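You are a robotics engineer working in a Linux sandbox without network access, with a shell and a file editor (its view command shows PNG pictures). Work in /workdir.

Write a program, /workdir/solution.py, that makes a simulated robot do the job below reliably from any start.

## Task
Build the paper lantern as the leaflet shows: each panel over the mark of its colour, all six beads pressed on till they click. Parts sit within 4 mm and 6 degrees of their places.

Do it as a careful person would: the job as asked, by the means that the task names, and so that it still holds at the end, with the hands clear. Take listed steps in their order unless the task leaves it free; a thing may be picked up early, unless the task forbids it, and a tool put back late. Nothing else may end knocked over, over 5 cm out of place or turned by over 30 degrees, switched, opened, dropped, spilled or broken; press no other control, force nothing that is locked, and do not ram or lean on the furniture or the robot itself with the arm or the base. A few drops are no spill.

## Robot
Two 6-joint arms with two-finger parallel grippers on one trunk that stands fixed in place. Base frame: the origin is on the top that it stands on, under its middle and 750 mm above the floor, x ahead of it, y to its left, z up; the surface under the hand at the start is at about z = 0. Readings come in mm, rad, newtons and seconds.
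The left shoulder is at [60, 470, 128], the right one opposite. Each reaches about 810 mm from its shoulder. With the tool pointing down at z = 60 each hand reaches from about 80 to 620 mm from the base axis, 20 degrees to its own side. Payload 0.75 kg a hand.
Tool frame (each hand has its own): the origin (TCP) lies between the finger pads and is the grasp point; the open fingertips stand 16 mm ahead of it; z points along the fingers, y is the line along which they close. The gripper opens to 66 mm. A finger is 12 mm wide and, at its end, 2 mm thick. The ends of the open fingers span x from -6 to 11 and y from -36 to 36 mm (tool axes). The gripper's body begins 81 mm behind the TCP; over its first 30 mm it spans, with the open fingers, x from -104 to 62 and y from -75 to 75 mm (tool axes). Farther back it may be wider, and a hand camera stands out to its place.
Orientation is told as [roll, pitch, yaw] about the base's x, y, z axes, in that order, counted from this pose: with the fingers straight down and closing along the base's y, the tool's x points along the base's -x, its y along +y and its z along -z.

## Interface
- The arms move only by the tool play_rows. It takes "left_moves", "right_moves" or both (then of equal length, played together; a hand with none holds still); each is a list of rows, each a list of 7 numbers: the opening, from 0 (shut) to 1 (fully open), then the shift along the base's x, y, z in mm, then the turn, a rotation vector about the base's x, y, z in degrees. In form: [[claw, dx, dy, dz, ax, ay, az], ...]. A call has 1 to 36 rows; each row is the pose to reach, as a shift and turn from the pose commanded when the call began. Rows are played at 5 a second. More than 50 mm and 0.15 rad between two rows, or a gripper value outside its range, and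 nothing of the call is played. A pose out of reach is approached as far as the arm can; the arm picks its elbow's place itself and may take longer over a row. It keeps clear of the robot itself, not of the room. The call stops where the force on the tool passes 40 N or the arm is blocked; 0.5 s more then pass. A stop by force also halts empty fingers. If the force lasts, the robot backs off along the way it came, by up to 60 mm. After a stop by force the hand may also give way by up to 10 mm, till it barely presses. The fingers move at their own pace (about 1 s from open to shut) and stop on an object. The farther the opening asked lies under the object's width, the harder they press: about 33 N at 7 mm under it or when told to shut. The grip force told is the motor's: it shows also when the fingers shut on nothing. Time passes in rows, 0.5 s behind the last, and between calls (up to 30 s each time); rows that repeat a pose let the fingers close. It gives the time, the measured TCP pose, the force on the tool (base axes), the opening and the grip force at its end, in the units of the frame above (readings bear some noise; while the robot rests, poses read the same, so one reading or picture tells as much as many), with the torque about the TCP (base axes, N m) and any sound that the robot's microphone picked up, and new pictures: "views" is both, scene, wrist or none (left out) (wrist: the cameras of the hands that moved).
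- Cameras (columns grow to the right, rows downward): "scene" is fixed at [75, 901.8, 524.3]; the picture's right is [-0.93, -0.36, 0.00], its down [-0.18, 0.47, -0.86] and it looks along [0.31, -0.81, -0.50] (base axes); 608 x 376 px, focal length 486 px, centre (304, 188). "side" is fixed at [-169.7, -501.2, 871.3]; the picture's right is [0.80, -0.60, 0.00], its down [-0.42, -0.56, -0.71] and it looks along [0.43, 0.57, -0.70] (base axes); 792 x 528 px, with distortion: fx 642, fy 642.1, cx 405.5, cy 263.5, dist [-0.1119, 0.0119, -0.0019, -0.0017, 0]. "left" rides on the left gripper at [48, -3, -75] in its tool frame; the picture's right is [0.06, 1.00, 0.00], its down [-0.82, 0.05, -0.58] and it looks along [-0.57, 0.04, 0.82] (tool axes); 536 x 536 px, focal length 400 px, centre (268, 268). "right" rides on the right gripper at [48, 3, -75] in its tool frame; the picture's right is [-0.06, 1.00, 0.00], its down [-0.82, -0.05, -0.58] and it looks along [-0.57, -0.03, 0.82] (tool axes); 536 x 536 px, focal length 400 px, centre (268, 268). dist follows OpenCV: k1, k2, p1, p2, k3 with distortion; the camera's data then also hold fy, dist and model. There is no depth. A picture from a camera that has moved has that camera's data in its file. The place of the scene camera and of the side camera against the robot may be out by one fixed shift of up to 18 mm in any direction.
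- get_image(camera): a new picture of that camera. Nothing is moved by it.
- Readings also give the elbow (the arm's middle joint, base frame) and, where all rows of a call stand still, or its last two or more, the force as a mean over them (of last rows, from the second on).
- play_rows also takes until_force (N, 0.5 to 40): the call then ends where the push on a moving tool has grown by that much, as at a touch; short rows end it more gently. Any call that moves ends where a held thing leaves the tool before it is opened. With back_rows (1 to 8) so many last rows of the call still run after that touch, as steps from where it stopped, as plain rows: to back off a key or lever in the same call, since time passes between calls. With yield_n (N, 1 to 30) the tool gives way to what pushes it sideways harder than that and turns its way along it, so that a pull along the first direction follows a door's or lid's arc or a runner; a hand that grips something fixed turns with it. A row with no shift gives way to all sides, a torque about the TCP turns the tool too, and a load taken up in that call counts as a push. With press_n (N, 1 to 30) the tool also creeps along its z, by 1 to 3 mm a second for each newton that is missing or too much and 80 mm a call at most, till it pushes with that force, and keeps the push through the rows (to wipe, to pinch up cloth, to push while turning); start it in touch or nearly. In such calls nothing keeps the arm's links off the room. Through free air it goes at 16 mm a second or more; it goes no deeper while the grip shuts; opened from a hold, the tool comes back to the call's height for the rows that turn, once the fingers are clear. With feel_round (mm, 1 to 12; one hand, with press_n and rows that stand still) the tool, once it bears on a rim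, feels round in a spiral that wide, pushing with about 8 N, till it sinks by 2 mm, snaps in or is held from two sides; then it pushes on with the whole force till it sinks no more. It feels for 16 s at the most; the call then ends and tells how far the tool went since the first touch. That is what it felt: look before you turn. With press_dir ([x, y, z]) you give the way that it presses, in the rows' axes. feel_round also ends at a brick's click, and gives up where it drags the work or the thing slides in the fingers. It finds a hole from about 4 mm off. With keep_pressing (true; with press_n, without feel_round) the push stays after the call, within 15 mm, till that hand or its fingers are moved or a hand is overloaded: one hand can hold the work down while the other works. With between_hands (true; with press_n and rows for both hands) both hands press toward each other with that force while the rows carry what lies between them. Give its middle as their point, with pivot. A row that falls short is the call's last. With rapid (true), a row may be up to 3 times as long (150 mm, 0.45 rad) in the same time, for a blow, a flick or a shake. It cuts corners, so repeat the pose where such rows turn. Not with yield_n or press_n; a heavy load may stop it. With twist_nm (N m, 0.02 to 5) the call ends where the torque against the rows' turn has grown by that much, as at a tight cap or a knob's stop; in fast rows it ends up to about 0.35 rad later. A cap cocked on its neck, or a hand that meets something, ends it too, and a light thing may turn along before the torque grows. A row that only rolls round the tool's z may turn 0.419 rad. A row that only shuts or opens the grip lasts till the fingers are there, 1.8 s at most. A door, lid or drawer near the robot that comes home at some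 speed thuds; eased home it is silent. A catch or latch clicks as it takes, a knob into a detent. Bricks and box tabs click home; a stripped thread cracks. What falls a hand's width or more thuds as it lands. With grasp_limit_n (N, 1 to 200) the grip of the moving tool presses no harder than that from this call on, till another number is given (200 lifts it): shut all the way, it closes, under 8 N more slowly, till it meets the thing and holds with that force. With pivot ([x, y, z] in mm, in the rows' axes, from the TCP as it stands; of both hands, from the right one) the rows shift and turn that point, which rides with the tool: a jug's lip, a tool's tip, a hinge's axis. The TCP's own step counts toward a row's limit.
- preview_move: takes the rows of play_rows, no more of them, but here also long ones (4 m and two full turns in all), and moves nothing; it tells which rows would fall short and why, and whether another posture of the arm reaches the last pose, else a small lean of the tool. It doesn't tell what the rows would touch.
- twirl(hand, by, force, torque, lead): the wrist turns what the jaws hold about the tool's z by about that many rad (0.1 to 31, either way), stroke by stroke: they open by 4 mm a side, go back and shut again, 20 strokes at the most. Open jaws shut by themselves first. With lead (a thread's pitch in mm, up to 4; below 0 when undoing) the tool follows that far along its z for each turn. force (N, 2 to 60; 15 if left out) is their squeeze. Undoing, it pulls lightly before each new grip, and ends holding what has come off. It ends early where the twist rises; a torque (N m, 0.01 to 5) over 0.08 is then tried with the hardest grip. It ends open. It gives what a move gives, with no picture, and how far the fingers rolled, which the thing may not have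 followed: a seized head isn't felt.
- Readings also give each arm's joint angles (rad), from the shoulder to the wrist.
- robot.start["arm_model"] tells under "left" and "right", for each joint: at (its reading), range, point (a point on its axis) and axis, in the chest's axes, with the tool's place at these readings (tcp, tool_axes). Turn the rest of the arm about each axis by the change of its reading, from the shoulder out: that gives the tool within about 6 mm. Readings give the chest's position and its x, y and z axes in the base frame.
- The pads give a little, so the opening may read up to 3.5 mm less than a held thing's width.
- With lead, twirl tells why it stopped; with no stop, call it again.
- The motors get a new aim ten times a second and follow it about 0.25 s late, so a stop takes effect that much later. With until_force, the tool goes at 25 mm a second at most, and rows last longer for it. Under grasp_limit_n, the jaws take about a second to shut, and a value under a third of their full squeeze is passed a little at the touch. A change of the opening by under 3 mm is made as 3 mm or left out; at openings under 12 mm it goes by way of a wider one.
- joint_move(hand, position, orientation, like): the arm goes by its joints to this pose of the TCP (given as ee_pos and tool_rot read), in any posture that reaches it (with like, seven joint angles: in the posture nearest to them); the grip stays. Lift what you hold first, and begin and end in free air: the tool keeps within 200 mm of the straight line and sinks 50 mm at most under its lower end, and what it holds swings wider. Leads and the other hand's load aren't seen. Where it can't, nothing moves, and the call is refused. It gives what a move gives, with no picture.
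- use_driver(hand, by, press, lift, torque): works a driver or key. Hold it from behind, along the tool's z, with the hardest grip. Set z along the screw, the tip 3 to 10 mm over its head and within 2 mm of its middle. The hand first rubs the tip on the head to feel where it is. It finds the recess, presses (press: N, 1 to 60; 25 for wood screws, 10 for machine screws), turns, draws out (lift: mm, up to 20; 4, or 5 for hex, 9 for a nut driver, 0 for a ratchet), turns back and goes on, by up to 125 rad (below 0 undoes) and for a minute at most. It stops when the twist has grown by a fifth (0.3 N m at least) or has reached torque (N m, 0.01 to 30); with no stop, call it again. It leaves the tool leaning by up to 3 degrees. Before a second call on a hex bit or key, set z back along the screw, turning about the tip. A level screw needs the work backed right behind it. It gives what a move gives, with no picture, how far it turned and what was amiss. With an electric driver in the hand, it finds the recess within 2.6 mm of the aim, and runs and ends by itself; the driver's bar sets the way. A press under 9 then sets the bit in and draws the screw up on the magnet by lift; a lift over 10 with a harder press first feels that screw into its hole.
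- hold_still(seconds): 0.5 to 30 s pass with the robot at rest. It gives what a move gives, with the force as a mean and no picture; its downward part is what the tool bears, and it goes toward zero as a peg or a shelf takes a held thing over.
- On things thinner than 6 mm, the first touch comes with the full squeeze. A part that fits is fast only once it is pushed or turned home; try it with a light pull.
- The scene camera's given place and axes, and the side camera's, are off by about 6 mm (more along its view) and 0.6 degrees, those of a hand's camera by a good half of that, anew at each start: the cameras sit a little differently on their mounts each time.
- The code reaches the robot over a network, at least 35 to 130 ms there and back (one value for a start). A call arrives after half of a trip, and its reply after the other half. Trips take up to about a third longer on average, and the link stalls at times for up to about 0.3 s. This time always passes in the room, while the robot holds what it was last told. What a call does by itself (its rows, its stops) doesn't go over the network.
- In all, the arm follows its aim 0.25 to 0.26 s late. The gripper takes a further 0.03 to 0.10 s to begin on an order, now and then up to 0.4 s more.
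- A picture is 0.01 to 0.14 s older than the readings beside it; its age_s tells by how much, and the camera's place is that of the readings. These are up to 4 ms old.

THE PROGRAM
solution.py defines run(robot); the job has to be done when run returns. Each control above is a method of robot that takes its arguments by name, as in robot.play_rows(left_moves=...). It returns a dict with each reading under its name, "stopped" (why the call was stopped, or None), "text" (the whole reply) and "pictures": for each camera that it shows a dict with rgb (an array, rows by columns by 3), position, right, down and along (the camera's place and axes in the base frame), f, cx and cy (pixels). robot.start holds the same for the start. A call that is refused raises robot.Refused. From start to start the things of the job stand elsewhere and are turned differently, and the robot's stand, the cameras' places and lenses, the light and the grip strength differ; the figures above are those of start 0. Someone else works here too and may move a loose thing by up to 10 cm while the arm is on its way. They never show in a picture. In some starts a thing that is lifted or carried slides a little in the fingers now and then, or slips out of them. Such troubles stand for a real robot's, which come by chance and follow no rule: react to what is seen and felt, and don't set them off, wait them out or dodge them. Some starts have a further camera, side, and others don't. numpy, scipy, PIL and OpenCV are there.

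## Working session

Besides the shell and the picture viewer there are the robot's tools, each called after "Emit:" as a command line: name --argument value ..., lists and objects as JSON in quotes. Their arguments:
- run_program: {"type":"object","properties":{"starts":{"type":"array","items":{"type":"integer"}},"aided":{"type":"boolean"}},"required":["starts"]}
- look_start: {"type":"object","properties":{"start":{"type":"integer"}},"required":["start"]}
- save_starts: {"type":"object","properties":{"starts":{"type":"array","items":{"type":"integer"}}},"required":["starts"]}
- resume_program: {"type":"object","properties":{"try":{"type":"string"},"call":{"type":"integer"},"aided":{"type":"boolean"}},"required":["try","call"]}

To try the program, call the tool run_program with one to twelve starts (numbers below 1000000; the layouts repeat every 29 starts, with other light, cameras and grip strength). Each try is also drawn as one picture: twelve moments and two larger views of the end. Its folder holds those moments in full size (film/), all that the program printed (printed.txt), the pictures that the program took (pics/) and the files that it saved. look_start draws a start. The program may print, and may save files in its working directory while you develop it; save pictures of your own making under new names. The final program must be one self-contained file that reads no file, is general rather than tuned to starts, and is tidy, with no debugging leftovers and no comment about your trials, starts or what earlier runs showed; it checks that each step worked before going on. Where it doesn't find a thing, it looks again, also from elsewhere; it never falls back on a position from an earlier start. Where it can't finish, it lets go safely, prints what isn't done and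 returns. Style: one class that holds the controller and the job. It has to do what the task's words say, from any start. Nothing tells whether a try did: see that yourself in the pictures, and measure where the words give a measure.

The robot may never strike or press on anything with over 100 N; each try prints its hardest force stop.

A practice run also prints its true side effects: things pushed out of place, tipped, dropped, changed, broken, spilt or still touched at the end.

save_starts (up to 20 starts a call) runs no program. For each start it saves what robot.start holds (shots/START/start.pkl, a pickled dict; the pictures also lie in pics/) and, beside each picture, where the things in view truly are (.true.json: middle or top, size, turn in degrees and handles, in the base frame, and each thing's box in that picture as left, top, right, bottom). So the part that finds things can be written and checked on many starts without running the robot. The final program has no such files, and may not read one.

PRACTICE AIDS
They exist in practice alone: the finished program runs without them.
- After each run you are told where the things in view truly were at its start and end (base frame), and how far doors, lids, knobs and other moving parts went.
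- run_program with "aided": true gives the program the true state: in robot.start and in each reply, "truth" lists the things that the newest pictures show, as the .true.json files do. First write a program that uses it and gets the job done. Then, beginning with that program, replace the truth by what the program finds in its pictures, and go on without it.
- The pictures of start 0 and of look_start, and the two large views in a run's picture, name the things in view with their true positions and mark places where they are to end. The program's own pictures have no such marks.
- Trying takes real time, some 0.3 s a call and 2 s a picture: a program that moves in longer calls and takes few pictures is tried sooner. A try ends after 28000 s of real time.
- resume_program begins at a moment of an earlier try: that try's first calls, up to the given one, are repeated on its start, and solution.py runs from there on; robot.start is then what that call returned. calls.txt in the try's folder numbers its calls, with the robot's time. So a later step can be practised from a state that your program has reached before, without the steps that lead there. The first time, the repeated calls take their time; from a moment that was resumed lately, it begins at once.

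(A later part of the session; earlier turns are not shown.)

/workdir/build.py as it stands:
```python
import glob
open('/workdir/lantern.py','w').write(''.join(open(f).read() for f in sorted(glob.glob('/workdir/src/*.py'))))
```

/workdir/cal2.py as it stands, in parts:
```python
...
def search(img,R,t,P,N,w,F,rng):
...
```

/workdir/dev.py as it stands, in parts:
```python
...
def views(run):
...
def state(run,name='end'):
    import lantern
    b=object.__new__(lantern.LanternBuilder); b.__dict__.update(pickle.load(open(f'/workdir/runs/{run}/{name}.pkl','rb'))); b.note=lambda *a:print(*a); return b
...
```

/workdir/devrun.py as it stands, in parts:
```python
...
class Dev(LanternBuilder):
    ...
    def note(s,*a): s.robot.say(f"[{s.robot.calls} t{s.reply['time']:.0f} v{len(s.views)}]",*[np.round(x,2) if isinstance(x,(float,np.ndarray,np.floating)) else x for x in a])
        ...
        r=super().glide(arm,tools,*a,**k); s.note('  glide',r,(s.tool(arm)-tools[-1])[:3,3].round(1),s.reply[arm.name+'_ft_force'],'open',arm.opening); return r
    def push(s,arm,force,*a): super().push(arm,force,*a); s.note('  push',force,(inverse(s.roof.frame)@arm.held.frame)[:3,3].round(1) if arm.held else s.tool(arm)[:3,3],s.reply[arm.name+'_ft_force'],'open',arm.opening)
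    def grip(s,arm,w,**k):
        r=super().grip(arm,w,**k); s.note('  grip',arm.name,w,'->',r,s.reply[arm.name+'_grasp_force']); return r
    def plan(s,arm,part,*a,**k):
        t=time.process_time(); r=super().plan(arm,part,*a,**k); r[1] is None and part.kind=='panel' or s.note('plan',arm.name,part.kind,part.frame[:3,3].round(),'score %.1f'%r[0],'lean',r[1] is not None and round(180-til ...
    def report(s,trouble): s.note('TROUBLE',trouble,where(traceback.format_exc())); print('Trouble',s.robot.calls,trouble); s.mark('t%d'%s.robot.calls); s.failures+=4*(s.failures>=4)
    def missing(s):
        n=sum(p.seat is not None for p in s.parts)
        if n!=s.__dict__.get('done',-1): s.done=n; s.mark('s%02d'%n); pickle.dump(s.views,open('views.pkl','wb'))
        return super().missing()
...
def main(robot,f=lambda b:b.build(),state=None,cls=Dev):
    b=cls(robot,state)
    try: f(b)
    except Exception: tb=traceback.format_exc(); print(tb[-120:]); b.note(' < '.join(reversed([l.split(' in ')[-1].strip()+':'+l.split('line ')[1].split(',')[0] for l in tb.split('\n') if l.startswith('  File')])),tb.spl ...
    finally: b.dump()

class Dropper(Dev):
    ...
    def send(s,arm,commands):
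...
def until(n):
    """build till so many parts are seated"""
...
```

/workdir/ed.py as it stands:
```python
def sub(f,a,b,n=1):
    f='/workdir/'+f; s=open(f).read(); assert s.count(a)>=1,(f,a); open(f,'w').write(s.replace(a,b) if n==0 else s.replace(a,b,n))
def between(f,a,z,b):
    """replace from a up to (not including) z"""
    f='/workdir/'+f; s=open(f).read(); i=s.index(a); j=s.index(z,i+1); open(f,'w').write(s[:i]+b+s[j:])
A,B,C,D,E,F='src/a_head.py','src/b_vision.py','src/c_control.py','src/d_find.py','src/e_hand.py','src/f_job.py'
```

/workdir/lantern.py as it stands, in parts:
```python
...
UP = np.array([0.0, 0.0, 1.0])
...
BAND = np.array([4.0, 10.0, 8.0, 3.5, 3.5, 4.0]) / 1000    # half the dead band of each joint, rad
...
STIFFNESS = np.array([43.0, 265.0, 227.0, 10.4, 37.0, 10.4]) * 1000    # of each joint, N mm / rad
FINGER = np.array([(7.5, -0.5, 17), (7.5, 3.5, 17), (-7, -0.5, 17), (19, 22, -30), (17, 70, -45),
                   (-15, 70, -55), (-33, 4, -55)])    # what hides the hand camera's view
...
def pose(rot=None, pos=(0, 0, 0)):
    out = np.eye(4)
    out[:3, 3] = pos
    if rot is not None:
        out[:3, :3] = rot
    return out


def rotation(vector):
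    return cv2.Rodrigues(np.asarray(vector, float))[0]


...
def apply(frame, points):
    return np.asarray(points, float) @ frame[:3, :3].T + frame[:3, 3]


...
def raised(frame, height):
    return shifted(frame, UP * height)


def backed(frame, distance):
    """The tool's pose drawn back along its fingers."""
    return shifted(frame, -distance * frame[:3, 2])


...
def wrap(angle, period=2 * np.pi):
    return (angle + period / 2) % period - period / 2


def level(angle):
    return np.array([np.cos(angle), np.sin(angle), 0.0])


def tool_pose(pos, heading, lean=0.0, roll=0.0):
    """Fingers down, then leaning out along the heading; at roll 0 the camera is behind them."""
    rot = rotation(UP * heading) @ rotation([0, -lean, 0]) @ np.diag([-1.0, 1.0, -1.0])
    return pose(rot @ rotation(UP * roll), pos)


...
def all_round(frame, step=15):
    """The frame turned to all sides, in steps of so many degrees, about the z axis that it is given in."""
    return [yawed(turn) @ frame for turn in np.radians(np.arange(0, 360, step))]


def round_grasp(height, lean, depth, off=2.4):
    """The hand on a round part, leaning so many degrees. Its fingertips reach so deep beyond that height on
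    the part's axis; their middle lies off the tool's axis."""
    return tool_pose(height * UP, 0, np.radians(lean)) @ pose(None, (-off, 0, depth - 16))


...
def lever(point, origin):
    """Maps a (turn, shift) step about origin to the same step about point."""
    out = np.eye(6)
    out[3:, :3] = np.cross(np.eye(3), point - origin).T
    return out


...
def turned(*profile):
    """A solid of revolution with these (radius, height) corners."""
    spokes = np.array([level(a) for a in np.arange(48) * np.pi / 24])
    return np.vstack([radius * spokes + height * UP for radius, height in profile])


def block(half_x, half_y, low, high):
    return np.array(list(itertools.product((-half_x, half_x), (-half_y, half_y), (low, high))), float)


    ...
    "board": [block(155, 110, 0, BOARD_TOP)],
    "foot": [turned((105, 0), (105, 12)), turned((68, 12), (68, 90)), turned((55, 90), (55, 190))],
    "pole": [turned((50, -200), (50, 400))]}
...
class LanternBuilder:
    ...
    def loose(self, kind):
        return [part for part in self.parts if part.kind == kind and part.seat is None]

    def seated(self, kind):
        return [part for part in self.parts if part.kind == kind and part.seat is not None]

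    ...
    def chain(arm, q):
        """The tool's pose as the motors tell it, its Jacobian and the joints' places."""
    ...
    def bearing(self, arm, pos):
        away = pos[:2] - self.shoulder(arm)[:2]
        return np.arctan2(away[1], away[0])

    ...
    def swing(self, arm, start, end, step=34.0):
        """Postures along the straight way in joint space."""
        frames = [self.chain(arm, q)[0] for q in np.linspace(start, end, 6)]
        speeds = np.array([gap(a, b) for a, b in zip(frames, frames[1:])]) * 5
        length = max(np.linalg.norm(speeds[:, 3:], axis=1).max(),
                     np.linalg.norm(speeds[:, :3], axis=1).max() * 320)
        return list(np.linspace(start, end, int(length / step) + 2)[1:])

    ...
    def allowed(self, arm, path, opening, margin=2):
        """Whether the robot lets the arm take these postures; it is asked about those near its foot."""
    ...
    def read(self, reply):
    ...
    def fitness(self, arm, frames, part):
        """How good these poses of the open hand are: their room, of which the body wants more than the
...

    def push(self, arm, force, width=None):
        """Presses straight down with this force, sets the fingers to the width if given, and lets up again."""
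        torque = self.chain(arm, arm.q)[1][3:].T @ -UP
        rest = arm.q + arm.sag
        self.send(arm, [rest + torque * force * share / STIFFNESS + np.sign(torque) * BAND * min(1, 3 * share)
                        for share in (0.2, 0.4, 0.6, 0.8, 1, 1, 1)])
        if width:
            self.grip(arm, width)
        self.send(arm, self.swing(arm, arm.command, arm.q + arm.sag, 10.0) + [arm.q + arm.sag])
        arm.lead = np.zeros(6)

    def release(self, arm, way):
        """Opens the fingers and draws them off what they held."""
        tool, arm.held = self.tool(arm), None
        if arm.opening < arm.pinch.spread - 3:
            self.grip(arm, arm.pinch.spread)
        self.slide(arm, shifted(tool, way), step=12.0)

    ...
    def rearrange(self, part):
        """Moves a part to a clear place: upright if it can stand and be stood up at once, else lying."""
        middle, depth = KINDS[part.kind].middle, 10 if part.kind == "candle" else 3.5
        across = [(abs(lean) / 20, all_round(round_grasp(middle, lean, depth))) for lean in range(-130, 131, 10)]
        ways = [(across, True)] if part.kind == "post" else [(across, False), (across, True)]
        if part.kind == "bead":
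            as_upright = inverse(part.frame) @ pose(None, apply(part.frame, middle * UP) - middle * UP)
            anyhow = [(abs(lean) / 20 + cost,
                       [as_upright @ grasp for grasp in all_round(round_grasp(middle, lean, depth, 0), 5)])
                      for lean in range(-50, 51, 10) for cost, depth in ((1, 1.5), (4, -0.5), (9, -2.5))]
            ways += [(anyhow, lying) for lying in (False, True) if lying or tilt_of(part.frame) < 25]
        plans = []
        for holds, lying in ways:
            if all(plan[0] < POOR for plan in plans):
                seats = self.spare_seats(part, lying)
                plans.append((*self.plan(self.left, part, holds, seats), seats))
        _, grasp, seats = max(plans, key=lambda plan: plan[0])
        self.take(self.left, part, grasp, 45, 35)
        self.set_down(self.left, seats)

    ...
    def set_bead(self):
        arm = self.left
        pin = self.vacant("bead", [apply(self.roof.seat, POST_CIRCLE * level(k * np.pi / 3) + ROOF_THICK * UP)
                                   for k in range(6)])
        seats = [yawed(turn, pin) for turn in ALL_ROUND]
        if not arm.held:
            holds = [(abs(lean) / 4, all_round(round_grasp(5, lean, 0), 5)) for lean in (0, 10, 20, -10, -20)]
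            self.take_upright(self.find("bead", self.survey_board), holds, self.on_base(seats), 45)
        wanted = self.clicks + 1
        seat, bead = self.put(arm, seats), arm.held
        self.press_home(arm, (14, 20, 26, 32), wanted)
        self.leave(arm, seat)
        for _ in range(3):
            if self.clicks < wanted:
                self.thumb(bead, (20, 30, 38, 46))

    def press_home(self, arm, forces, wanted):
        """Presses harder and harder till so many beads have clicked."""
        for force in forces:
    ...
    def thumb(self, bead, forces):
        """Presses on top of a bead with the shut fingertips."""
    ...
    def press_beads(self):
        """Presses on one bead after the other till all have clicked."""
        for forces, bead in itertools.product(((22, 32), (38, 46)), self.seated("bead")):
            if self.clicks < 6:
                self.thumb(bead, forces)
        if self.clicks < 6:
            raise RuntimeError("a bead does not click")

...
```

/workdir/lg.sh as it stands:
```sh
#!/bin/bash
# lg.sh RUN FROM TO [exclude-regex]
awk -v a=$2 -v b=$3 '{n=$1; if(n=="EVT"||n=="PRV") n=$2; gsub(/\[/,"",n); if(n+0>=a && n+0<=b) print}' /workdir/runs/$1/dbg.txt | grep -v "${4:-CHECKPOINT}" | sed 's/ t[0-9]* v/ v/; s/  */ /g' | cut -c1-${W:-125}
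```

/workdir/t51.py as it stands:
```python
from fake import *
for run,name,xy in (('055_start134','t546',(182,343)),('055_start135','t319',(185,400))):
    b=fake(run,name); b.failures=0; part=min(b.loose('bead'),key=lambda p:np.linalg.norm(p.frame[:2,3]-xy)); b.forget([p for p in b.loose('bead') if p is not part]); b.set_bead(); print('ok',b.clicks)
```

View /workdir/v/a.png

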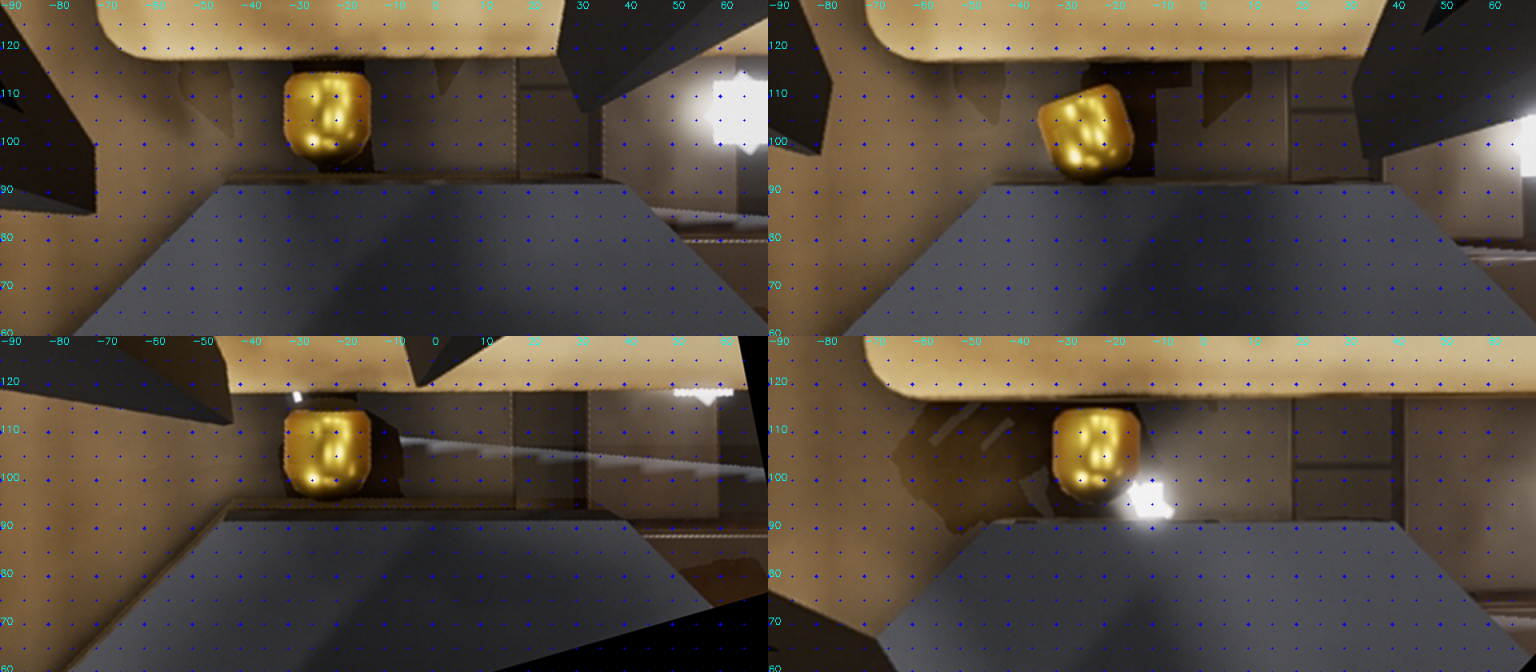

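```bash
cd /workdir && cat fake.py; cat > e55.py <<'E'
from ed import *
sub(A,'''    "foot": [turned((105, 0), (105, 12)), turned((68, 12), (68, 90)), turned((55, 90), (55, 190))],''',
'''    "foot": [block(92, 42, 0, 12), block(42, 92, 0, 12), turned((94, 0), (94, 12)), turned((68, 12), (68, 90)),
             turned((55, 90), (55, 190))],''')
E
python3 e55.py; python3 build.py; grep PRV runs/066_start166/dbg.txt | awk '$2>=557 && $2<=570' | cut -c1-160
```

```text
"""kinematic dry run: perfect arm, no pictures (fits return the belief)"""
from dev import *
from lantern import *
import time, traceback
class Fake(LanternBuilder):
    t=0; clicks=0
    def note(s,*a): print('  ',*a)
    def send(s,arm,cmds,**k):
        s.t+=len(cmds)+3; arm.command=cmds[-1]; arm.q=cmds[-1]-arm.sag-arm.lead; arm.opening=max(arm.claw*66,s.width(arm))
        if arm.held: arm.held.frame=s.tool(arm)@arm.hold
        return True
    def width(s,arm):
        if arm.claw>0: return 0
        tip=apply(s.tool(arm),(0,0,10)); p=min([p for p in s.parts if p.kind in KINDS],key=lambda p:distance(p.shape,p.frame,tip[None])[0]); return (arm.pinch if arm.held else p.pinch).width-1.5
    def settle(s,arm,target,*a,**k):
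        q=s.posture(arm,target,arm.q,spare=0.)
        if q is None: raise RuntimeError('settle out of reach')
        arm.lead=np.zeros(6); s.send(arm,[q+arm.sag]*20); return 0
    def look(s,arm): return {'cam':s.camera(arm),'arm':arm,'q':arm.q,'f':400}
    def fit(s,part,views,frame=None,*a,**k): return Record(frame=part.frame if frame is None else frame,share=.8,good=200,looked=200)
    def push(s,*a): s.clicks+=1
    def let_bead_go(s,arm): pass
    def is_shown(s,*a): return True
    def allowed(s,arm,path,op,m=3):
        S=s.shoulder(arm)
        for q in path:
            T=s.tool(arm,q); B=apply(T,[(x,y,z) for x,y,z in [(a*39,b*75,-62) for a in(-1,1) for b in (-1,0,1)]+[(0,b*(op/2+25),14) for b in (-1,0,1)]]); r=np.hypot(*(B[:,:2]-S[:2]).T)
            if (r[B[:,2]<100]<100).any(): return False
        return True
    def identify(s,part):
        n=len(s.see(s.left,apply(part.frame,9*UP),(150,0,12),(150,-60,42),(150,60,42)))
        if n<3: print('only',n,'views')
        return True
    def report(s,t): print('TROUBLE',t,' < '.join(reversed([l.split(' in ')[-1].strip() for l in traceback.format_exc().split('\n') if l.startswith('  File')])))
    def sight_base(s,v): return True
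    def take(s,arm,p,g,*a):
        if g is None:
            c=apply(p.frame,9*UP); print('no grasp',p.kind,c.round(),'r',round(np.hypot(c[0]-60,c[1]-470)),p.frame[:3,2].round(2),sorted((round(distance(q.shape,q.frame,c[None])[0]),q.kind) for q in s.parts if q is not p)[:4])
        super().take(arm,p,g,*a)
    def rearrange(s,p): t=tilt_of(p.frame); c=time.process_time(); super().rearrange(p); print('rearranged',p.kind,round(t),'->',round(tilt_of(p.frame)),'cpu %.0f'%(time.process_time()-c))
def fake(run,name='end'):
    b=state(run,name); b.__class__=Fake; del b.note
    for p in b.parts: p.shape=SHAPES[p.kind]; p.pinch=KINDS.get(p.kind)
    for a in b.arms: a.pinch=a.held and a.held.pinch
    b.fell=np.zeros(3); b.clicks=len(b.seated('bead'))
    b.random=np.random.default_rng(0); b.colours=tuple(b.colours)
    return b
def _go(s,arm,target):
    try: LanternBuilder.go(s,arm,target)
    except RuntimeError:
        q=s.posture(arm,target); print('GO FAIL',arm.name,s.tool(arm)[:3,3],target[:3,3],s.clearances(arm,arm.q),q is not None and s.clearances(arm,q),arm.q,q); raise
Fake.go=_go
PRV 561 5 short: row 5 (row 5: the arm would meet the robot's body; short by 11.0 mm and 0.0 rad; n
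PRV 562 2 short: row 1, 2 (row 1: the arm would meet the robot's body; short by 19.0 mm and 0.209 r
```

```bash
cd /workdir && cat > solution.py <<'E'
import sys; sys.path.insert(0,'/workdir')
from devrun import *
def f(b):
    part=b.loose('bead')[0]; arm=b.left; c=apply(part.frame,9*UP); b.note('bead',c)
    b.robot.say0=b.robot.say; b.robot.say=lambda *a: a[0]=='PRV' or b.robot.say0(*a)
    up=pose(None,c-9*UP)
    for lean in (-25,-30,-35,-40,-45):
      for depth,off in ((3,2.5),(3,5),(1.5,2.5),(1.5,5),(-.5,5)):
        def ap(g):
            fr=[backed(up@g,k) for k in (0,20,50)]; return fr+[raised(fr[-1],50)]
        R=[(*b.fitness(arm,ap(g),part),k*5) for k,g in enumerate(all_round(round_grasp(9,lean,depth,off),5))]
        R=sorted([r for r in R if r[1] is not None and abs(wrap(r[2]-11,360))<40],key=lambda r:-r[0])[:3]
        out=[]
        for sc,path,k in R:
            m=-9
            for mm in (0,2,5,8):
                if not b.allowed(arm,path,27,mm): break
                m=mm
            out.append('%d: %.1f m%d'%(k,sc,m))
        b.note(lean,depth,off,' | '.join(out))
def run(robot): main(robot,f)
E
```

```text
(no output)
```

Emit:
resume_program --try "066_start166" --call 607 --aided true

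```text
start 166: the program ran to its end; ended at 910 s after 176 calls; force stops 6, the hardest at 47 N; side effects: none; picture: runs/067_start166/film.png
truly, at the start (base frame, mm): lantern base middle [266.0, 194.0, 20.0], turned 86.0 degrees; bamboo post middle [469.0, 506.0, 90.0], turned -90.0 degrees; bamboo post middle [469.0, 431.0, 90.0], turned -90.0 degrees; bamboo post middle [469.0, 356.0, 90.0], turned -90.0 degrees; bamboo post middle [409.0, 505.0, 90.0], turned -90.0 degrees; bamboo post middle [409.0, 430.0, 90.0], turned -90.0 degrees; bamboo post middle [409.0, 355.0, 90.0], turned -90.0 degrees; battery candle middle [279.0, 436.0, 42.0], turned -66.0 degrees; lantern roof middle [190.0, -152.0, 30.0], turned 167.0 degrees; red lantern panel middle [476.0, -60.0, 84.0], turned -88.0 degrees; yellow lantern panel middle [430.0, -62.0, 84.0], turned -88.0 degrees; green lantern panel middle [384.0, -64.0, 84.0], turned -88.0 degrees; red lantern panel middle [433.0, -152.0, 84.0], turned -88.0 degrees; yellow lantern panel middle [387.0, -154.0, 84.0], turned -88.0 degrees; green lantern panel middle [479.0, -150.0, 84.0], turned -88.0 degrees; gold bead middle [240.0, 382.0, 18.0], turned 43.0 degrees
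truly, at the end (base frame, mm): lantern base middle [266.0, 195.0, 20.0], turned 87.0 degrees; bamboo post middle [197.0, 239.0, 90.0], turned -143.0 degrees; bamboo post middle [194.0, 157.0, 90.0], turned -162.0 degrees; bamboo post middle [263.0, 113.0, 90.0], turned -140.0 degrees; bamboo post middle [270.0, 277.0, 90.0], turned -143.0 degrees; bamboo post middle [339.0, 233.0, 90.0], turned -123.0 degrees; bamboo post middle [335.0, 151.0, 90.0], turned -122.0 degrees; battery candle middle [266.0, 194.0, 66.0], turned -127.0 degrees; lantern roof middle [266.0, 195.0, 174.0], turned -152.0 degrees; red lantern panel middle [476.0, -60.0, 84.0], turned -88.0 degrees; yellow lantern panel middle [430.0, -62.0, 84.0], turned -88.0 degrees; green lantern panel middle [384.0, -64.0, 84.0], turned -88.0 degrees; red lantern panel middle [433.0, -152.0, 84.0], turned -88.0 degrees; yellow lantern panel middle [387.0, -154.0, 84.0], turned -88.0 degrees; green lantern panel middle [479.0, -150.0, 84.0], turned -88.0 degrees; gold bead middle [264.0, 113.0, 170.0], turned 3.0 degrees
```

```bash
cd /workdir && cut -d']' -f2- runs/067*/dbg.txt
```

```text
 bead [161.39 493.46   7.97]
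 -25 3 2.5 5: -4.3 m8 | 0: -4.4 m5
 -25 3 5 5: -4.5 m8 | 0: -4.6 m8 | 10: -4.7 m8
 -25 1.5 2.5 5: -3.3 m8 | 0: -3.4 m5 | 10: -3.7 m8
 -25 1.5 5 5: -3.6 m8 | 0: -3.6 m8 | 10: -3.8 m8
 -25 -0.5 5 5: -2.4 m8 | 0: -2.4 m8 | 10: -2.6 m8
 -30 3 2.5 5: -4.5 m8 | 0: -4.6 m8
 -30 3 5 5: -5.1 m8 | 0: -5.1 m8
 -30 1.5 2.5 5: -3.5 m8 | 0: -3.6 m8 | 10: -3.8 m8
 -30 1.5 5 5: -4.2 m8 | 0: -4.2 m8 | 10: -4.3 m8
 -30 -0.5 5 5: -3.0 m8 | 0: -3.1 m8 | 10: -3.2 m8
 -35 3 2.5 5: -4.8 m8 | 0: -4.9 m8
 -35 3 5 0: -5.8 m8
 -35 1.5 2.5 5: -3.9 m8 | 0: -3.9 m8 | 10: -4.1 m8
 -35 1.5 5 0: -4.9 m8
 -35 -0.5 5 5: -3.8 m8 | 0: -3.9 m8 | 10: -3.9 m8
 -40 3 2.5 5: -5.4 m8 | 0: -5.4 m8
 -40 3 5 
 -40 1.5 2.5 5: -4.5 m8 | 0: -4.5 m8 | 10: -4.7 m8
 -40 1.5 5 
 -40 -0.5 5 
 -45 3 2.5 
 -45 3 5 
 -45 1.5 2.5 5: -7.9 m8 | 0: -8.0 m8
 -45 1.5 5 
 -45 -0.5 5 
 CHECKPOINT end
```

```bash
cd /workdir && W=170 ./lg.sh 066_start166 325 442 "CHECKPOINT\|settle\|fit bead\|grip left [23]" | grep -v ^PRV
```

```text
[328 v74] locate take bead 1 share 0.60 good 36 [-0.1 -0.6 -0. ] [ 0.5 -0.1 -0.2]
[331 v74] slide lag [ 0.1 -0. -0.1] [0.5, 1.1, 2.5] open 26.8
[332 v74] grip left 0 -> 16.8 33.4
[339 v75] fit roof 1 share 0.58 good 55 [-0. -0. 0.] [ 0.8 -1.2 0.4]
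[339 v75] locate check_hold bead 1 share 0.86 good 30 [3.7 1.8 0. ] [-0.6 0.3 0.4]
[339 v75] hold bead [-0. 4.3 -0.1] [ 1. -0.1 -0.2] open 16.8
[341 v75] slide lag [ 1.3 0.2 -1. ] [3.3, -6.2, 1.0] open 16.8
[342 v75] slide lag [ 1.1 -1.1 2.6] [3.3, -4.2, 6.9] open 16.8
[344 v75] push 14 [-79.3 -1.8 9.1] [-1.0, 1.8, 2.1] open 16.8
[346 v75] push 20 [-76. -1.7 9.1] [1.3, 0.2, 3.5] open 16.8
EVT 347 536.2 None ['heard: snap']
[348 v75] push 26 [-75. 0.7 7.5] [1.9, -3.5, 4.0] open 16.8
[351 v75] push 12 [256.34 120.22 176.74] [3.1, -2.3, 4.5] open 23.8
[357 v78] locate verify bead 1 share 0.62 good 37 [ 0.1 -0.1 0. ] [ 0. 1.4 -0.1]
[363 v81] identify bead True [324.7 466.6 7.2] tilt 0
[363 v81] plan left bead [325. 467. 7.] score -2.1 lean 0 cpu 5.8
[365 v82] locate take bead 1 share 0.58 good 34 [ 0. -0.3 0. ] [-0. 0.5 -0.1]
[367 v82] slide lag [-0.1 0.4 -0.1] [0.3, 0.3, 1.9] open 26.8
[368 v82] grip left 0 -> 16.8 33.0
[371 v83] fit roof 1 share 0.57 good 37 [0. 0. 0.] [-2. 1.4 -0.2]
[371 v83] locate check_hold bead 1 share 0.83 good 30 [3.1 3.8 0.1] [-0.4 -0.6 -1.6]
[371 v83] hold bead [ 0.3 5.1 -0.1] [-0.5 -0.4 1.4] open 16.6
[374 v83] slide lag [ 0.9 -0.4 -0.1] [1.2, -0.1, 2.8] open 16.6
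[375 v83] slide lag [-0.1 -0.6 0.8] [0.8, -1.4, 2.3] open 16.6
[377 v83] push 14 [ 45. -67.8 6.6] [-1.7, 0.7, 0.2] open 16.6
[379 v83] push 20 [ 47.4 -65. 6.4] [0.8, -1.6, 0.7] open 16.6
EVT 380 599.0 None ['heard: snap']
EVT 381 600.4 None ['heard: pop']
[381 v83] push 26 [ 48.4 -63.6 5.2] [0.7, -0.7, -0.8] open 16.6
[383 v83] push 32 [ 49.4 -62.6 3.6] [-3.3, 1.0, -3.4] open 16.6
[386 v83] push 12 [325.2 245.72 176.33] [-1.9, 0.1, -1.0] open 23.7
[392 v86] locate verify bead 1 share 0.65 good 39 [-0.1 -0.2 -0. ] [ 0.3 0.8 -1.5]
[392 v86] plan left bead [332. 235. 160.] score 6.3 lean 0 cpu 0.4
[394 v87] locate thumb bead 1 share 0.55 good 33 [-0. -0.1 0. ] [ 0. 1.4 -0.6]
[395 v87] grip left 0 -> 0.0 25.8
[399 v87] slide lag [ 0.2 -0.3 1.3] [2.4, -2.0, 5.5] open 0.0
[401 v87] push 20 [332.14 239.95 195.49] [1.4, 0.0, -0.2] open 0.0
[403 v87] push 30 [328.71 244.22 195.31] [0.6, -2.2, -0.4] open 0.0
EVT 404 632.6 stopped in row 7 (left hand): the force on the tool passed its limit at 40 N (the readings are from after the stop); the commanded pose is now the measured 
[405 v87] push 38 [328.09 246.01 195.2 ] [-0.7, -1.4, 1.4] open 0.1
EVT 406 635.3 stopped in row 6 (left hand): the force on the tool passed its limit at 45 N (the readings are from after the stop); the commanded pose is now the measured 
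[407 v87] push 46 [327.29 245.9 195.21] [1.1, -0.5, 1.2] open 0.1
[409 v87] plan left bead [332. 235. 160.] score 6.3 lean 0 cpu 0.4
[411 v88] locate thumb bead 1 share 0.58 good 34 [-0. -0.1 0. ] [-0.1 1.6 -0.7]
[412 v88] grip left 0 -> 0.0 26.1
[416 v88] slide lag [0.8 0.1 1.3] [2.1, -1.8, 8.5] open 0.0
[418 v88] push 20 [335.13 239.67 195.22] [-0.3, -2.0, 1.7] open 0.0
[420 v88] push 30 [333.1 243.26 195.08] [-1.7, 0.5, -1.0] open 0.0
EVT 421 658.0 stopped in row 7 (left hand): the force on the tool passed its limit at 40 N (the readings are from after the stop); the commanded pose is now the measured 
[422 v88] push 38 [331.18 244.83 195.17] [-0.2, 0.4, 2.0] open 0.1
EVT 423 660.8 stopped in row 7 (left hand): the force on the tool passed its limit at 47 N (the readings are from after the stop); the commanded pose is now the measured 
[424 v88] push 46 [329.97 245.32 195. ] [-0.8, 0.6, 1.7] open 0.1
[426 v88] plan left bead [332. 235. 160.] score 6.3 lean 0 cpu 0.3
[428 v89] locate thumb bead 1 share 0.60 good 35 [-0. 0. 0.] [ 1.3 2.7 -0.2]
[429 v89] grip left 0 -> 0.0 25.6
[432 v89] slide lag [ 1.2 -0.5 0.8] [2.8, -1.1, 7.4] open 0.0
[434 v89] push 20 [337.4 240.17 195.11] [-2.2, 1.4, 1.1] open 0.0
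[436 v89] push 30 [335.38 241.76 195.42] [-1.7, 1.5, -0.9] open 0.0
EVT 437 681.7 stopped in row 7 (left hand): the force on the tool passed its limit at 40 N (the readings are from after the stop); the commanded pose is now the measured 
[438 v89] push 38 [333.57 243.85 194.85] [-0.4, 1.0, 1.2] open 0.0
EVT 439 684.5 stopped in row 7 (left hand): the force on the tool passed its limit at 44 N (the readings are from after the stop); the commanded pose is now the measured 
[440 v89] push 46 [331.96 244.53 194.91] [0.3, -0.9, 2.5] open 0.0
```

```bash
cd /workdir && cat > t63.py <<'E'
from dev import *
from lantern import *
import re,glob
np.set_printoptions(suppress=True,precision=1,linewidth=150)
R=[]
for f in sorted(glob.glob('runs/0[56]*/dbg.txt')):
    run=f[5:-8]
    try: V=views(run); b=state(run)
    except Exception as e: continue
    if b.roof is None: continue
    arm=b.left; cur=None; rows=[]
    for l in open(f):
        m=re.search(r'slide lag \[([^\]]*)\]',l)
        if m: lag=np.array(m[1].split(),float); cur=None
        m=re.search(r' v(\d+)\]\s+push (\d+) \[([^\]]*)\]',l)
        if m and m[2]!='12':
            p=np.array(m[3].split(),float)
            if p[2]>50 or int(m[1])>len(V): continue
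            v=V[int(m[1])-1]; roof=[F for k,F in v['parts'] if k=='roof'][0]
            k=np.round(np.arctan2(p[1],p[0])*3/np.pi); d=roof[:3,:3]@(p-82*level(k*np.pi/3))-lag
            h=b.bearing(arm,v['tool'][:3,3]); d=np.array([d@level(h),d@level(h+np.pi/2)])
            T,J,_=b.chain(arm,v['q']+arm.offsets); J=lever(apply(T,(2.4,0,16)),T[:3,3])@J
            J0=b.chain(arm,v['q'])[1]
            dq=(J0[3:].T@-UP-J[3:].T@-UP)/STIFFNESS
            e=J[3:]@dq*20; e=np.array([e@level(h),e@level(h+np.pi/2)])
            rows.append((int(m[2]),*d,*e))
    if rows:
        rows=np.array(rows); a=rows[rows[:,0]==14]; c=rows[rows[:,0]==20]
        print(run,len(a),'off',np.degrees(arm.offsets),'d14',a[:,1:3].mean(0),'d20',c[:,1:3].mean(0) if len(c) else '','pred20',a[:,3:].mean(0))
E
python3 t63.py
```

```text
052_start127 6 off [-0.6 -0.4  0.3  0.6 -1.   1.1] d14 [-3.1 -1.8] d20 [-5.9 -3.1] pred20 [ 0.2 -0.9]
052_start130 6 off [-0.3 -0.5  0.1  1.2  0.2  0.5] d14 [-1.2 -1.5] d20 [-3.4 -3.2] pred20 [-0.2 -1.7]
055_start131 6 off [ 0.6  0.2  0.1 -3.3 -1.2  0.8] d14 [-2.   3.4] d20 [-3.1  5.5] pred20 [0.1 4.6]
055_start134 6 off [ 1.2  0.1  0.  -4.  -0.7 -0.8] d14 [-1.7  3.7] d20 [-2.3  6.2] pred20 [-0.1  5.7]
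055_start135 6 off [ 0.2  0.3  0.1 -2.  -1.4  1.1] d14 [-1.5  2.7] d20 [-3.8  4.9] pred20 [0.1 2.8]
055_start136 6 off [-0.5  0.2 -0.   2.1  1.1 -0.1] d14 [-0.5 -1.8] d20 [-3.  -3.1] pred20 [-1.  -3.1]
064_start128 6 off [-0.1  0.3 -0.1 -2.2  2.   0. ] d14 [-3.4  2.6] d20 [-4.7  3.2] pred20 [-1.4  3.1]
064_start137 6 off [-0.6 -0.   0.3 -0.7  2.4  1. ] d14 [-2.6  1.2] d20 [-5.3  2.5] pred20 [-1.6  0.8]
064_start149 6 off [ 0.1  0.1 -0.4 -1.1 -1.6 -0.7] d14 [-1.2  1.2] d20 [-3.   2.3] pred20 [0.5 1.5]
065_start138 6 off [-0.6  0.3  0.4  2.8 -0.2 -1. ] d14 [-2.2 -1.8] d20 [-4.8 -3.1] pred20 [-0.5 -4.2]
065_start140 6 off [ 0.   0.4  0.1 -1.9  1.5 -0.2] d14 [-3.   2.7] d20 [-6.5  3.7] pred20 [-1.3  2.6]
065_start143 6 off [-1.1  0.2  0.4  3.3 -1.   0.1] d14 [-0.9 -2. ] d20 [-4.3 -4.5] pred20 [-0.2 -4.8]
065_start144 6 off [-0.6 -0.2 -0.   1.8 -0.8 -0.5] d14 [-3.7 -1.6] d20 [-6.6 -2.6] pred20 [ 0.1 -2.6]
066_start166 5 off [-0.6 -0.   0.4 -0.9  2.3  1.1] d14 [-3.6  0.9] d20 [-6.4  2.1] pred20 [-1.6  1.2]
066_start168 6 off [-1.3 -0.6  0.1  3.3  0.5  0. ] d14 [-2.4 -3.4] d20 [-4.2 -4.8] pred20 [-0.3 -4.7]
066_start178 6 off [ 0.2  0.  -0.3 -1.  -1.6 -0.7] d14 [-0.5  0.6] d20 [-1.6  1. ] pred20 [0.5 1.4]
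```

```bash
cd /workdir && cat > e56.py <<'E'
from ed import *
between(E,'    def push(self','    def release(self','''    def push(self, arm, force, width=None):
        """Presses down with the fingertips with this force, sets the fingers to the width if given, and lets up."""
        tool, jacobian, _ = self.chain(arm, arm.q + arm.offsets)
        jacobian = lever(apply(tool, FINGERTIP), tool[:3, 3]) @ jacobian
        torque = jacobian[3:].T @ (0.06 * level(self.bearing(arm, tool[:3, 3])) - UP)
        rest = arm.q + arm.sag
        self.send(arm, [rest + torque * force * share / STIFFNESS + np.sign(torque.round()) * BAND * min(1, 3 * share)
                        for share in (0.2, 0.4, 0.6, 0.8, 1, 1, 1)])
        if width:
            self.grip(arm, width)
        self.send(arm, self.swing(arm, arm.command, rest, 10.0) + [rest])
        arm.lead = np.zeros(6)

''')
sub(A,'FINGER = np.array(','FINGERTIP = np.array([2.4, 0.0, 16.0])    # the middle of the shut fingers\' end, in the tool frame\nFINGER = np.array(')
sub(A,'''def round_grasp(height, lean, depth, off=2.4):
    """The hand on a round part, leaning so many degrees. Its fingertips reach so deep beyond that height on
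    the part's axis; their middle lies off the tool's axis."""
    return tool_pose(height * UP, 0, np.radians(lean)) @ pose(None, (-off, 0, depth - 16))''','''def round_grasp(height, lean, depth, off=FINGERTIP[0]):
    """The hand on a round part, leaning so many degrees. Its fingertips reach so deep beyond that height on
    the part's axis, which lies so far off the tool's axis."""
    return tool_pose(height * UP, 0, np.radians(lean)) @ pose(None, (-off, 0, depth - FINGERTIP[2]))''')
sub(F,'''        for _ in range(3):
            if self.clicks < wanted:
                self.thumb(bead, (20, 30, 38, 46))
''','''        if self.clicks < wanted:
            self.thumb(bead, (22, 32))
        if len(self.seated("bead")) == 6:
            self.press_beads()
''')
between(E,'            anyhow = [(abs(lean)','            ways += [','''            anyhow = [(abs(lean) / 20 + cost,
                       [as_upright @ grasp for grasp in all_round(round_grasp(middle, lean, depth, off), 5)])
                      for lean in range(-50, 51, 10) for off in (FINGERTIP[0], 0)
                      for cost, depth in ((1, 3), (3, 1.5), (7, -0.5), (14, -2.5))]
''')
E
python3 e56.py; python3 build.py; python3 - <<'E'
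s=open('/workdir/devrun.py').read()
i=s.index('    def push(s,arm'); j=s.index('    def grip(s,arm')
s=s[:i]+'''    def push(s,arm,force,*a):
        T=[s.tool(arm)]; send=s.send; Fs=[]
        def spy(*a,**k): r=send(*a,**k); T.append(s.tool(arm)); Fs.append(s.reply[arm.name+'_ft_force']); return r
        s.send=spy
        try: super().push(arm,force,*a)
        finally: del s.send
        R=rotation(-UP*s.bearing(arm,T[0][:3,3])); d=[(R@(apply(t,FINGERTIP)-apply(T[0],FINGERTIP))).round(1) for t in T]
        s.note('  push',force,'load',d[1],(R@Fs[0]).round(),'after',d[-1],'open',arm.opening)
'''+s[j:]
open('/workdir/devrun.py','w').write(s)
E
python3 t51.py; grep CHECKPOINT runs/066_start166/dbg.txt | sed -n 9,11p
cat > solution.py <<'E'
import sys; sys.path.insert(0,'/workdir')
from devrun import *
def run(robot): main(robot,until(14))
E
```

```text
rearranged bead 86 -> 90 cpu 10
rearranged bead 90 -> 0 cpu 4
ok 1
ok 2
[249 t416 v62] CHECKPOINT s08
[307 t482 v70] CHECKPOINT s09
[357 t547 v78] CHECKPOINT s10
```

Emit:
resume_program --try "066_start166" --call 607 --aided true

```text
start 166: the program ran to its end; ended at 1148 s after 182 calls; force stops 0; side effects: none; picture: runs/068_start166/film.png
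truly, at the start (base frame, mm): lantern base middle [266.0, 194.0, 20.0], turned 86.0 degrees; bamboo post middle [469.0, 506.0, 90.0], turned -90.0 degrees; bamboo post middle [469.0, 431.0, 90.0], turned -90.0 degrees; bamboo post middle [469.0, 356.0, 90.0], turned -90.0 degrees; bamboo post middle [409.0, 505.0, 90.0], turned -90.0 degrees; bamboo post middle [409.0, 430.0, 90.0], turned -90.0 degrees; bamboo post middle [409.0, 355.0, 90.0], turned -90.0 degrees; battery candle middle [279.0, 436.0, 42.0], turned -66.0 degrees; lantern roof middle [190.0, -152.0, 30.0], turned 167.0 degrees; red lantern panel middle [476.0, -60.0, 84.0], turned -88.0 degrees; yellow lantern panel middle [430.0, -62.0, 84.0], turned -88.0 degrees; green lantern panel middle [384.0, -64.0, 84.0], turned -88.0 degrees; red lantern panel middle [433.0, -152.0, 84.0], turned -88.0 degrees; yellow lantern panel middle [387.0, -154.0, 84.0], turned -88.0 degrees; green lantern panel middle [479.0, -150.0, 84.0], turned -88.0 degrees; gold bead middle [240.0, 382.0, 18.0], turned 43.0 degrees
truly, at the end (base frame, mm): lantern base middle [266.0, 195.0, 20.0], turned 87.0 degrees; bamboo post middle [197.0, 239.0, 90.0], turned -142.0 degrees; bamboo post middle [193.0, 158.0, 90.0], turned -163.0 degrees; bamboo post middle [262.0, 113.0, 90.0], turned -140.0 degrees; bamboo post middle [270.0, 277.0, 90.0], turned -143.0 degrees; bamboo post middle [339.0, 233.0, 90.0], turned -124.0 degrees; bamboo post middle [335.0, 151.0, 90.0], turned -123.0 degrees; battery candle middle [266.0, 194.0, 66.0], turned -127.0 degrees; lantern roof middle [266.0, 195.0, 174.0], turned -153.0 degrees; red lantern panel middle [476.0, -60.0, 84.0], turned -88.0 degrees; yellow lantern panel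 middle [430.0, -62.0, 84.0], turned -88.0 degrees; green lantern panel middle [384.0, -64.0, 84.0], turned -88.0 degrees; red lantern panel middle [433.0, -152.0, 84.0], turned -88.0 degrees; yellow lantern panel middle [387.0, -154.0, 84.0], turned -88.0 degrees; green lantern panel middle [479.0, -150.0, 84.0], turned -88.0 degrees; gold bead middle [262.0, 112.0, 170.0], turned 3.0 degrees
```

```bash
cd /workdir && W=150 ./lg.sh 068_start166 0 2000 "CHECKPOINT\|fit b\|grip left [23]" | grep -v ^PRV
```

```text
[809 v4] identify bead True [170.3 496.3 8.4] tilt 90
[809 v4] plan left bead [170. 496. 8.] score -inf lean False cpu 1.2
[809 v4] plan left bead [170. 496. 8.] score -inf lean False cpu 1.2
[826 v4] plan left bead [170. 496. 8.] score -6.7 lean 118 cpu 26.0
[830 v5] locate take bead 1 share 0.47 good 30 [ 0. -0.1 -0. ] [-0.4 0.1 -0.1]
[831 v5] settle 0.98 in 1
[832 v5] slide lag [ 0.8 0.4 -0.6] [1.3, -0.4, 1.9] open 27.6
[833 v5] grip left 0 -> 16.0 33.3
EVT 834 943.3 None ["left hand out of reach, approached as far as the arm can: row 4 (row 4: the arm would meet the robot's body; short by 9.0 mm and 
[844 v6] locate check_hold bead 1 share 0.40 good 13 [ 0.3 0.3 -0.4] [-1.6 0.9 -0.4]
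[844 v6] locate check_hold bead 1 share 0.44 good 15 [ 0.3 0.3 -0.4] [ 0.2 -0.6 -3.7]
[844 v6] hold bead [-0.3 -0.7 0.7] [-2.6 0.1 2.9] open 15.9
[846 v6] settle 0.80 in 2
[847 v6] slide lag [ 0.6 -0.6 0.4] [1.7, -1.3, 3.7] open 15.9
[860 v9] identify bead True [303.4 383.7 15.1] tilt 86
[860 v9] plan left bead [303. 384. 15.] score -10.4 lean 50 cpu 2.4
[870 v10] locate take bead 1 share 0.64 good 41 [0.3 0.3 0. ] [ 0.2 0.1 -0.1]
[873 v10] settle 1.03 in 3
[874 v10] slide lag [ 1.5 0.5 -0.2] [1.7, -0.9, 2.4] open 26.9
[875 v10] grip left 0 -> 16.9 33.4
[878 v11] locate check_hold bead 1 share 0.61 good 24 [-0.9 -1.2 -0.1] [-0.5 -0.7 -1.2]
[878 v11] hold bead [ 0.3 1.6 -0.2] [ 1. -0. 1.1] open 16.9
[879 v11] settle 1.48 in 1
[880 v11] slide lag [ 0.1 -0.8 1.3] [1.4, -0.2, 6.9] open 16.8
[893 v14] identify bead True [309.6 371.8 7.2] tilt 0
[893 v14] plan left bead [310. 372. 7.] score -2.6 lean 0 cpu 5.4
[900 v15] locate take bead 1 share 0.65 good 38 [-0.5 -0.5 0. ] [ 0.5 -0.2 -0.2]
[902 v15] settle 1.04 in 2
[903 v15] slide lag [-0. -0.9 0.6] [1.2, -0.7, 1.9] open 26.8
[904 v15] grip left 0 -> 16.8 32.9
[909 v16] fit roof 1 share 0.62 good 72 [-0. -0. 1.] [ 1.5 -1.3 0.2]
[909 v16] locate check_hold bead 1 share 0.54 good 20 [-0.1 1. 0.2] [-1.3 0.2 1.1]
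[909 v16] hold bead [ 0.8 0.6 -0.2] [ 1.6 -0.4 -1.1] open 16.8
[912 v16] settle 0.82 in 3
[913 v16] slide lag [ 0.7 0.3 -0.5] [0.2, -0.1, 3.1] open 16.8
[914 v16] slide lag [ 1.4 -1.5 2.8] [1.2, -1.7, 11.1] open 16.8
[916 v16] push 14 load [ 1. -1.4 -0.5] [-0. -0. 17.] after [-1.3 -0.4 0.2] open 16.8
[918 v16] push 20 load [ 1.6 -1.3 -0.9] [ 1. -1. 21.] after [-0.1 -0.2 0.2] open 16.8
EVT 919 1082.0 None ['heard: snap']
[920 v16] push 26 load [ 0.9 -1.2 -1.9] [ 1. 0. 27.] after [-1.2 -0.8 -1.3] open 16.6
[923 v16] push 12 load [ 0.3 -0.7 -0.4] [ 1. 1. 16.] after [-2.6 -0.4 -4.2] open 23.7
[929 v19] locate verify bead 1 share 0.48 good 28 [-0. 0.1 0. ] [-0.9 -1.1 0.3]
[929 v19] plan left bead [187. 159. 160.] score 6.1 lean 0 cpu 0.4
[931 v20] locate thumb bead 1 share 0.53 good 31 [-0. 0.1 -0. ] [0.8 0.1 0. ]
[932 v20] grip left 0 -> 0.0 25.9
[935 v20] settle 0.24 in 3
[936 v20] slide lag [-0.3 -1. 1.4] [-0.2, -1.5, 5.6] open 0.0
[938 v20] push 22 load [ 1.3 -0.2 -0.6] [-2. -1. 23.] after [-0. -0. 0.] open 0.0
[940 v20] push 32 load [ 2.4 0.8 -1.1] [ 0. -1. 35.] after [-0.6 -0.5 -0.1] open 0.0
[942 v20] plan left bead [333. 235. 160.] score 6.3 lean 0 cpu 0.4
[944 v21] locate thumb bead 1 share 0.57 good 34 [-0. -0. 0.] [-0.4 1.8 -0.5]
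[945 v21] grip left 0 -> 0.0 25.9
[947 v21] settle 0.59 in 2
[948 v21] slide lag [ 0.4 -0. 1.4] [1.9, -1.8, 4.8] open 0.0
[950 v21] push 22 load [ 2.5 0.7 -0.8] [ 3. 1. 27.] after [-0.2 0.7 0. ] open 0.0
[952 v21] push 32 load [ 1.4 0.1 -1. ] [-3. 1. 30.] after [-1.7 -0.2 0.1] open 0.0
[954 v21] plan left bead [329. 153. 160.] score 6.3 lean 0 cpu 0.5
[956 v22] locate thumb bead 1 share 0.50 good 29 [-0. 0. -0.] [-0.5 0.9 -0.5]
[957 v22] grip left 0 -> 0.0 25.9
[960 v22] settle 0.23 in 3
[961 v22] slide lag [ 0.8 -1.3 2.4] [3.1, -3.8, 9.3] open 0.0
EVT 962 1143.7 None ['heard: snap']
[963 v22] push 22 load [ 0.9 1. -1.6] [ 2. -0. 25.] after [-1. 0.8 -0.6] open 0.0
```

```bash
cd /workdir && sed -i 's/(0.06 \* level(self.bearing/(0.04 * level(self.bearing/' src/e_hand.py && python3 build.py; for r in 065_start143 065_start144 066_start168 066_start178; do echo $r; grep -B2 "TROUBLE" runs/$r/dbg.txt | grep -v "PRV\|CHECK\|^--" | cut -c1-150; done
```

```text
065_start143
[245 t437 v65] identify bead False [343.  237.2   5. ] tilt 0
[245 t437 v65] TROUBLE the bead is not where it was take_upright:1751 < set_bead:1841 < build:2074
[315 t535 v81] plan left bead [291. 490.   8.] score -1.6 lean 0 cpu 5.3
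[317 t546 v82]   locate take bead 1 share 0.00 good 0 [0. 0. 0.] [0. 0. 0.]
[317 t546 v82] TROUBLE the bead is not where it was take:1549 < take_upright:1754 < set_bead:1841 < build:2074
065_start144
[283 t468 v73] plan left bead [327. 330.   7.] score -3.4 lean 0 cpu 4.6
[285 t476 v74]   locate take bead 1 share 0.06 good 4 [ 0.  0. -0.] [-0.4 -5.4 -0. ]
[285 t476 v74] TROUBLE the bead is not where it was take:1549 < take_upright:1754 < set_bead:1841 < build:2074
066_start168
[396 t625 v90] plan left bead [212. 526.   7.] score -2.1 lean 0 cpu 5.7
[400 t636 v91]   locate take bead 1 share 0.00 good 0 [0. 0. 0.] [0. 0. 0.]
[400 t636 v91] TROUBLE the bead is not where it was take:1551 < take_upright:1759 < set_bead:1846 < build:2079
066_start178
[261 t454 v69] identify bead False [323.5 182.1   5. ] tilt 0
[261 t454 v69] TROUBLE the bead is not where it was take_upright:1756 < set_bead:1846 < build:2079
[276 t471 v74]   fit board 5 share 0.67 good 247 [-0.  -0.  -0.8] [-0.9 -3.9 -0. ]
[282 t486 v77] identify bead False [290.5 308.6   5. ] tilt 0
[282 t486 v77] TROUBLE the bead is not where it was take_upright:1756 < set_bead:1846 < build:2079
[332 t575 v91] plan left bead [376.  49.  21.] score -4.9 lean 70 cpu 5.4
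[335 t598 v92]   locate take bead 1 share 0.19 good 12 [0.2 0.1 0.1] [1.1 7.7 0.1]
[335 t598 v92] TROUBLE the bead is not where it was take:1551 < rearrange:1749 < take_upright:1760 < set_bead:1846 < build:2079
[977 t1249 v162] plan right panel [ 384. -215.    6.] score 3.3 lean 50 cpu 0.0
[979 t1257 v163]   locate take panel 1 share 0.29 good 24 [-0.   0.5 -0.1] [ 0.4  2.2 -0.1]
[979 t1257 v163] TROUBLE the panel is not where it was take:1551 < take_panel:1935 < set_panel:1892 < build:2079
```

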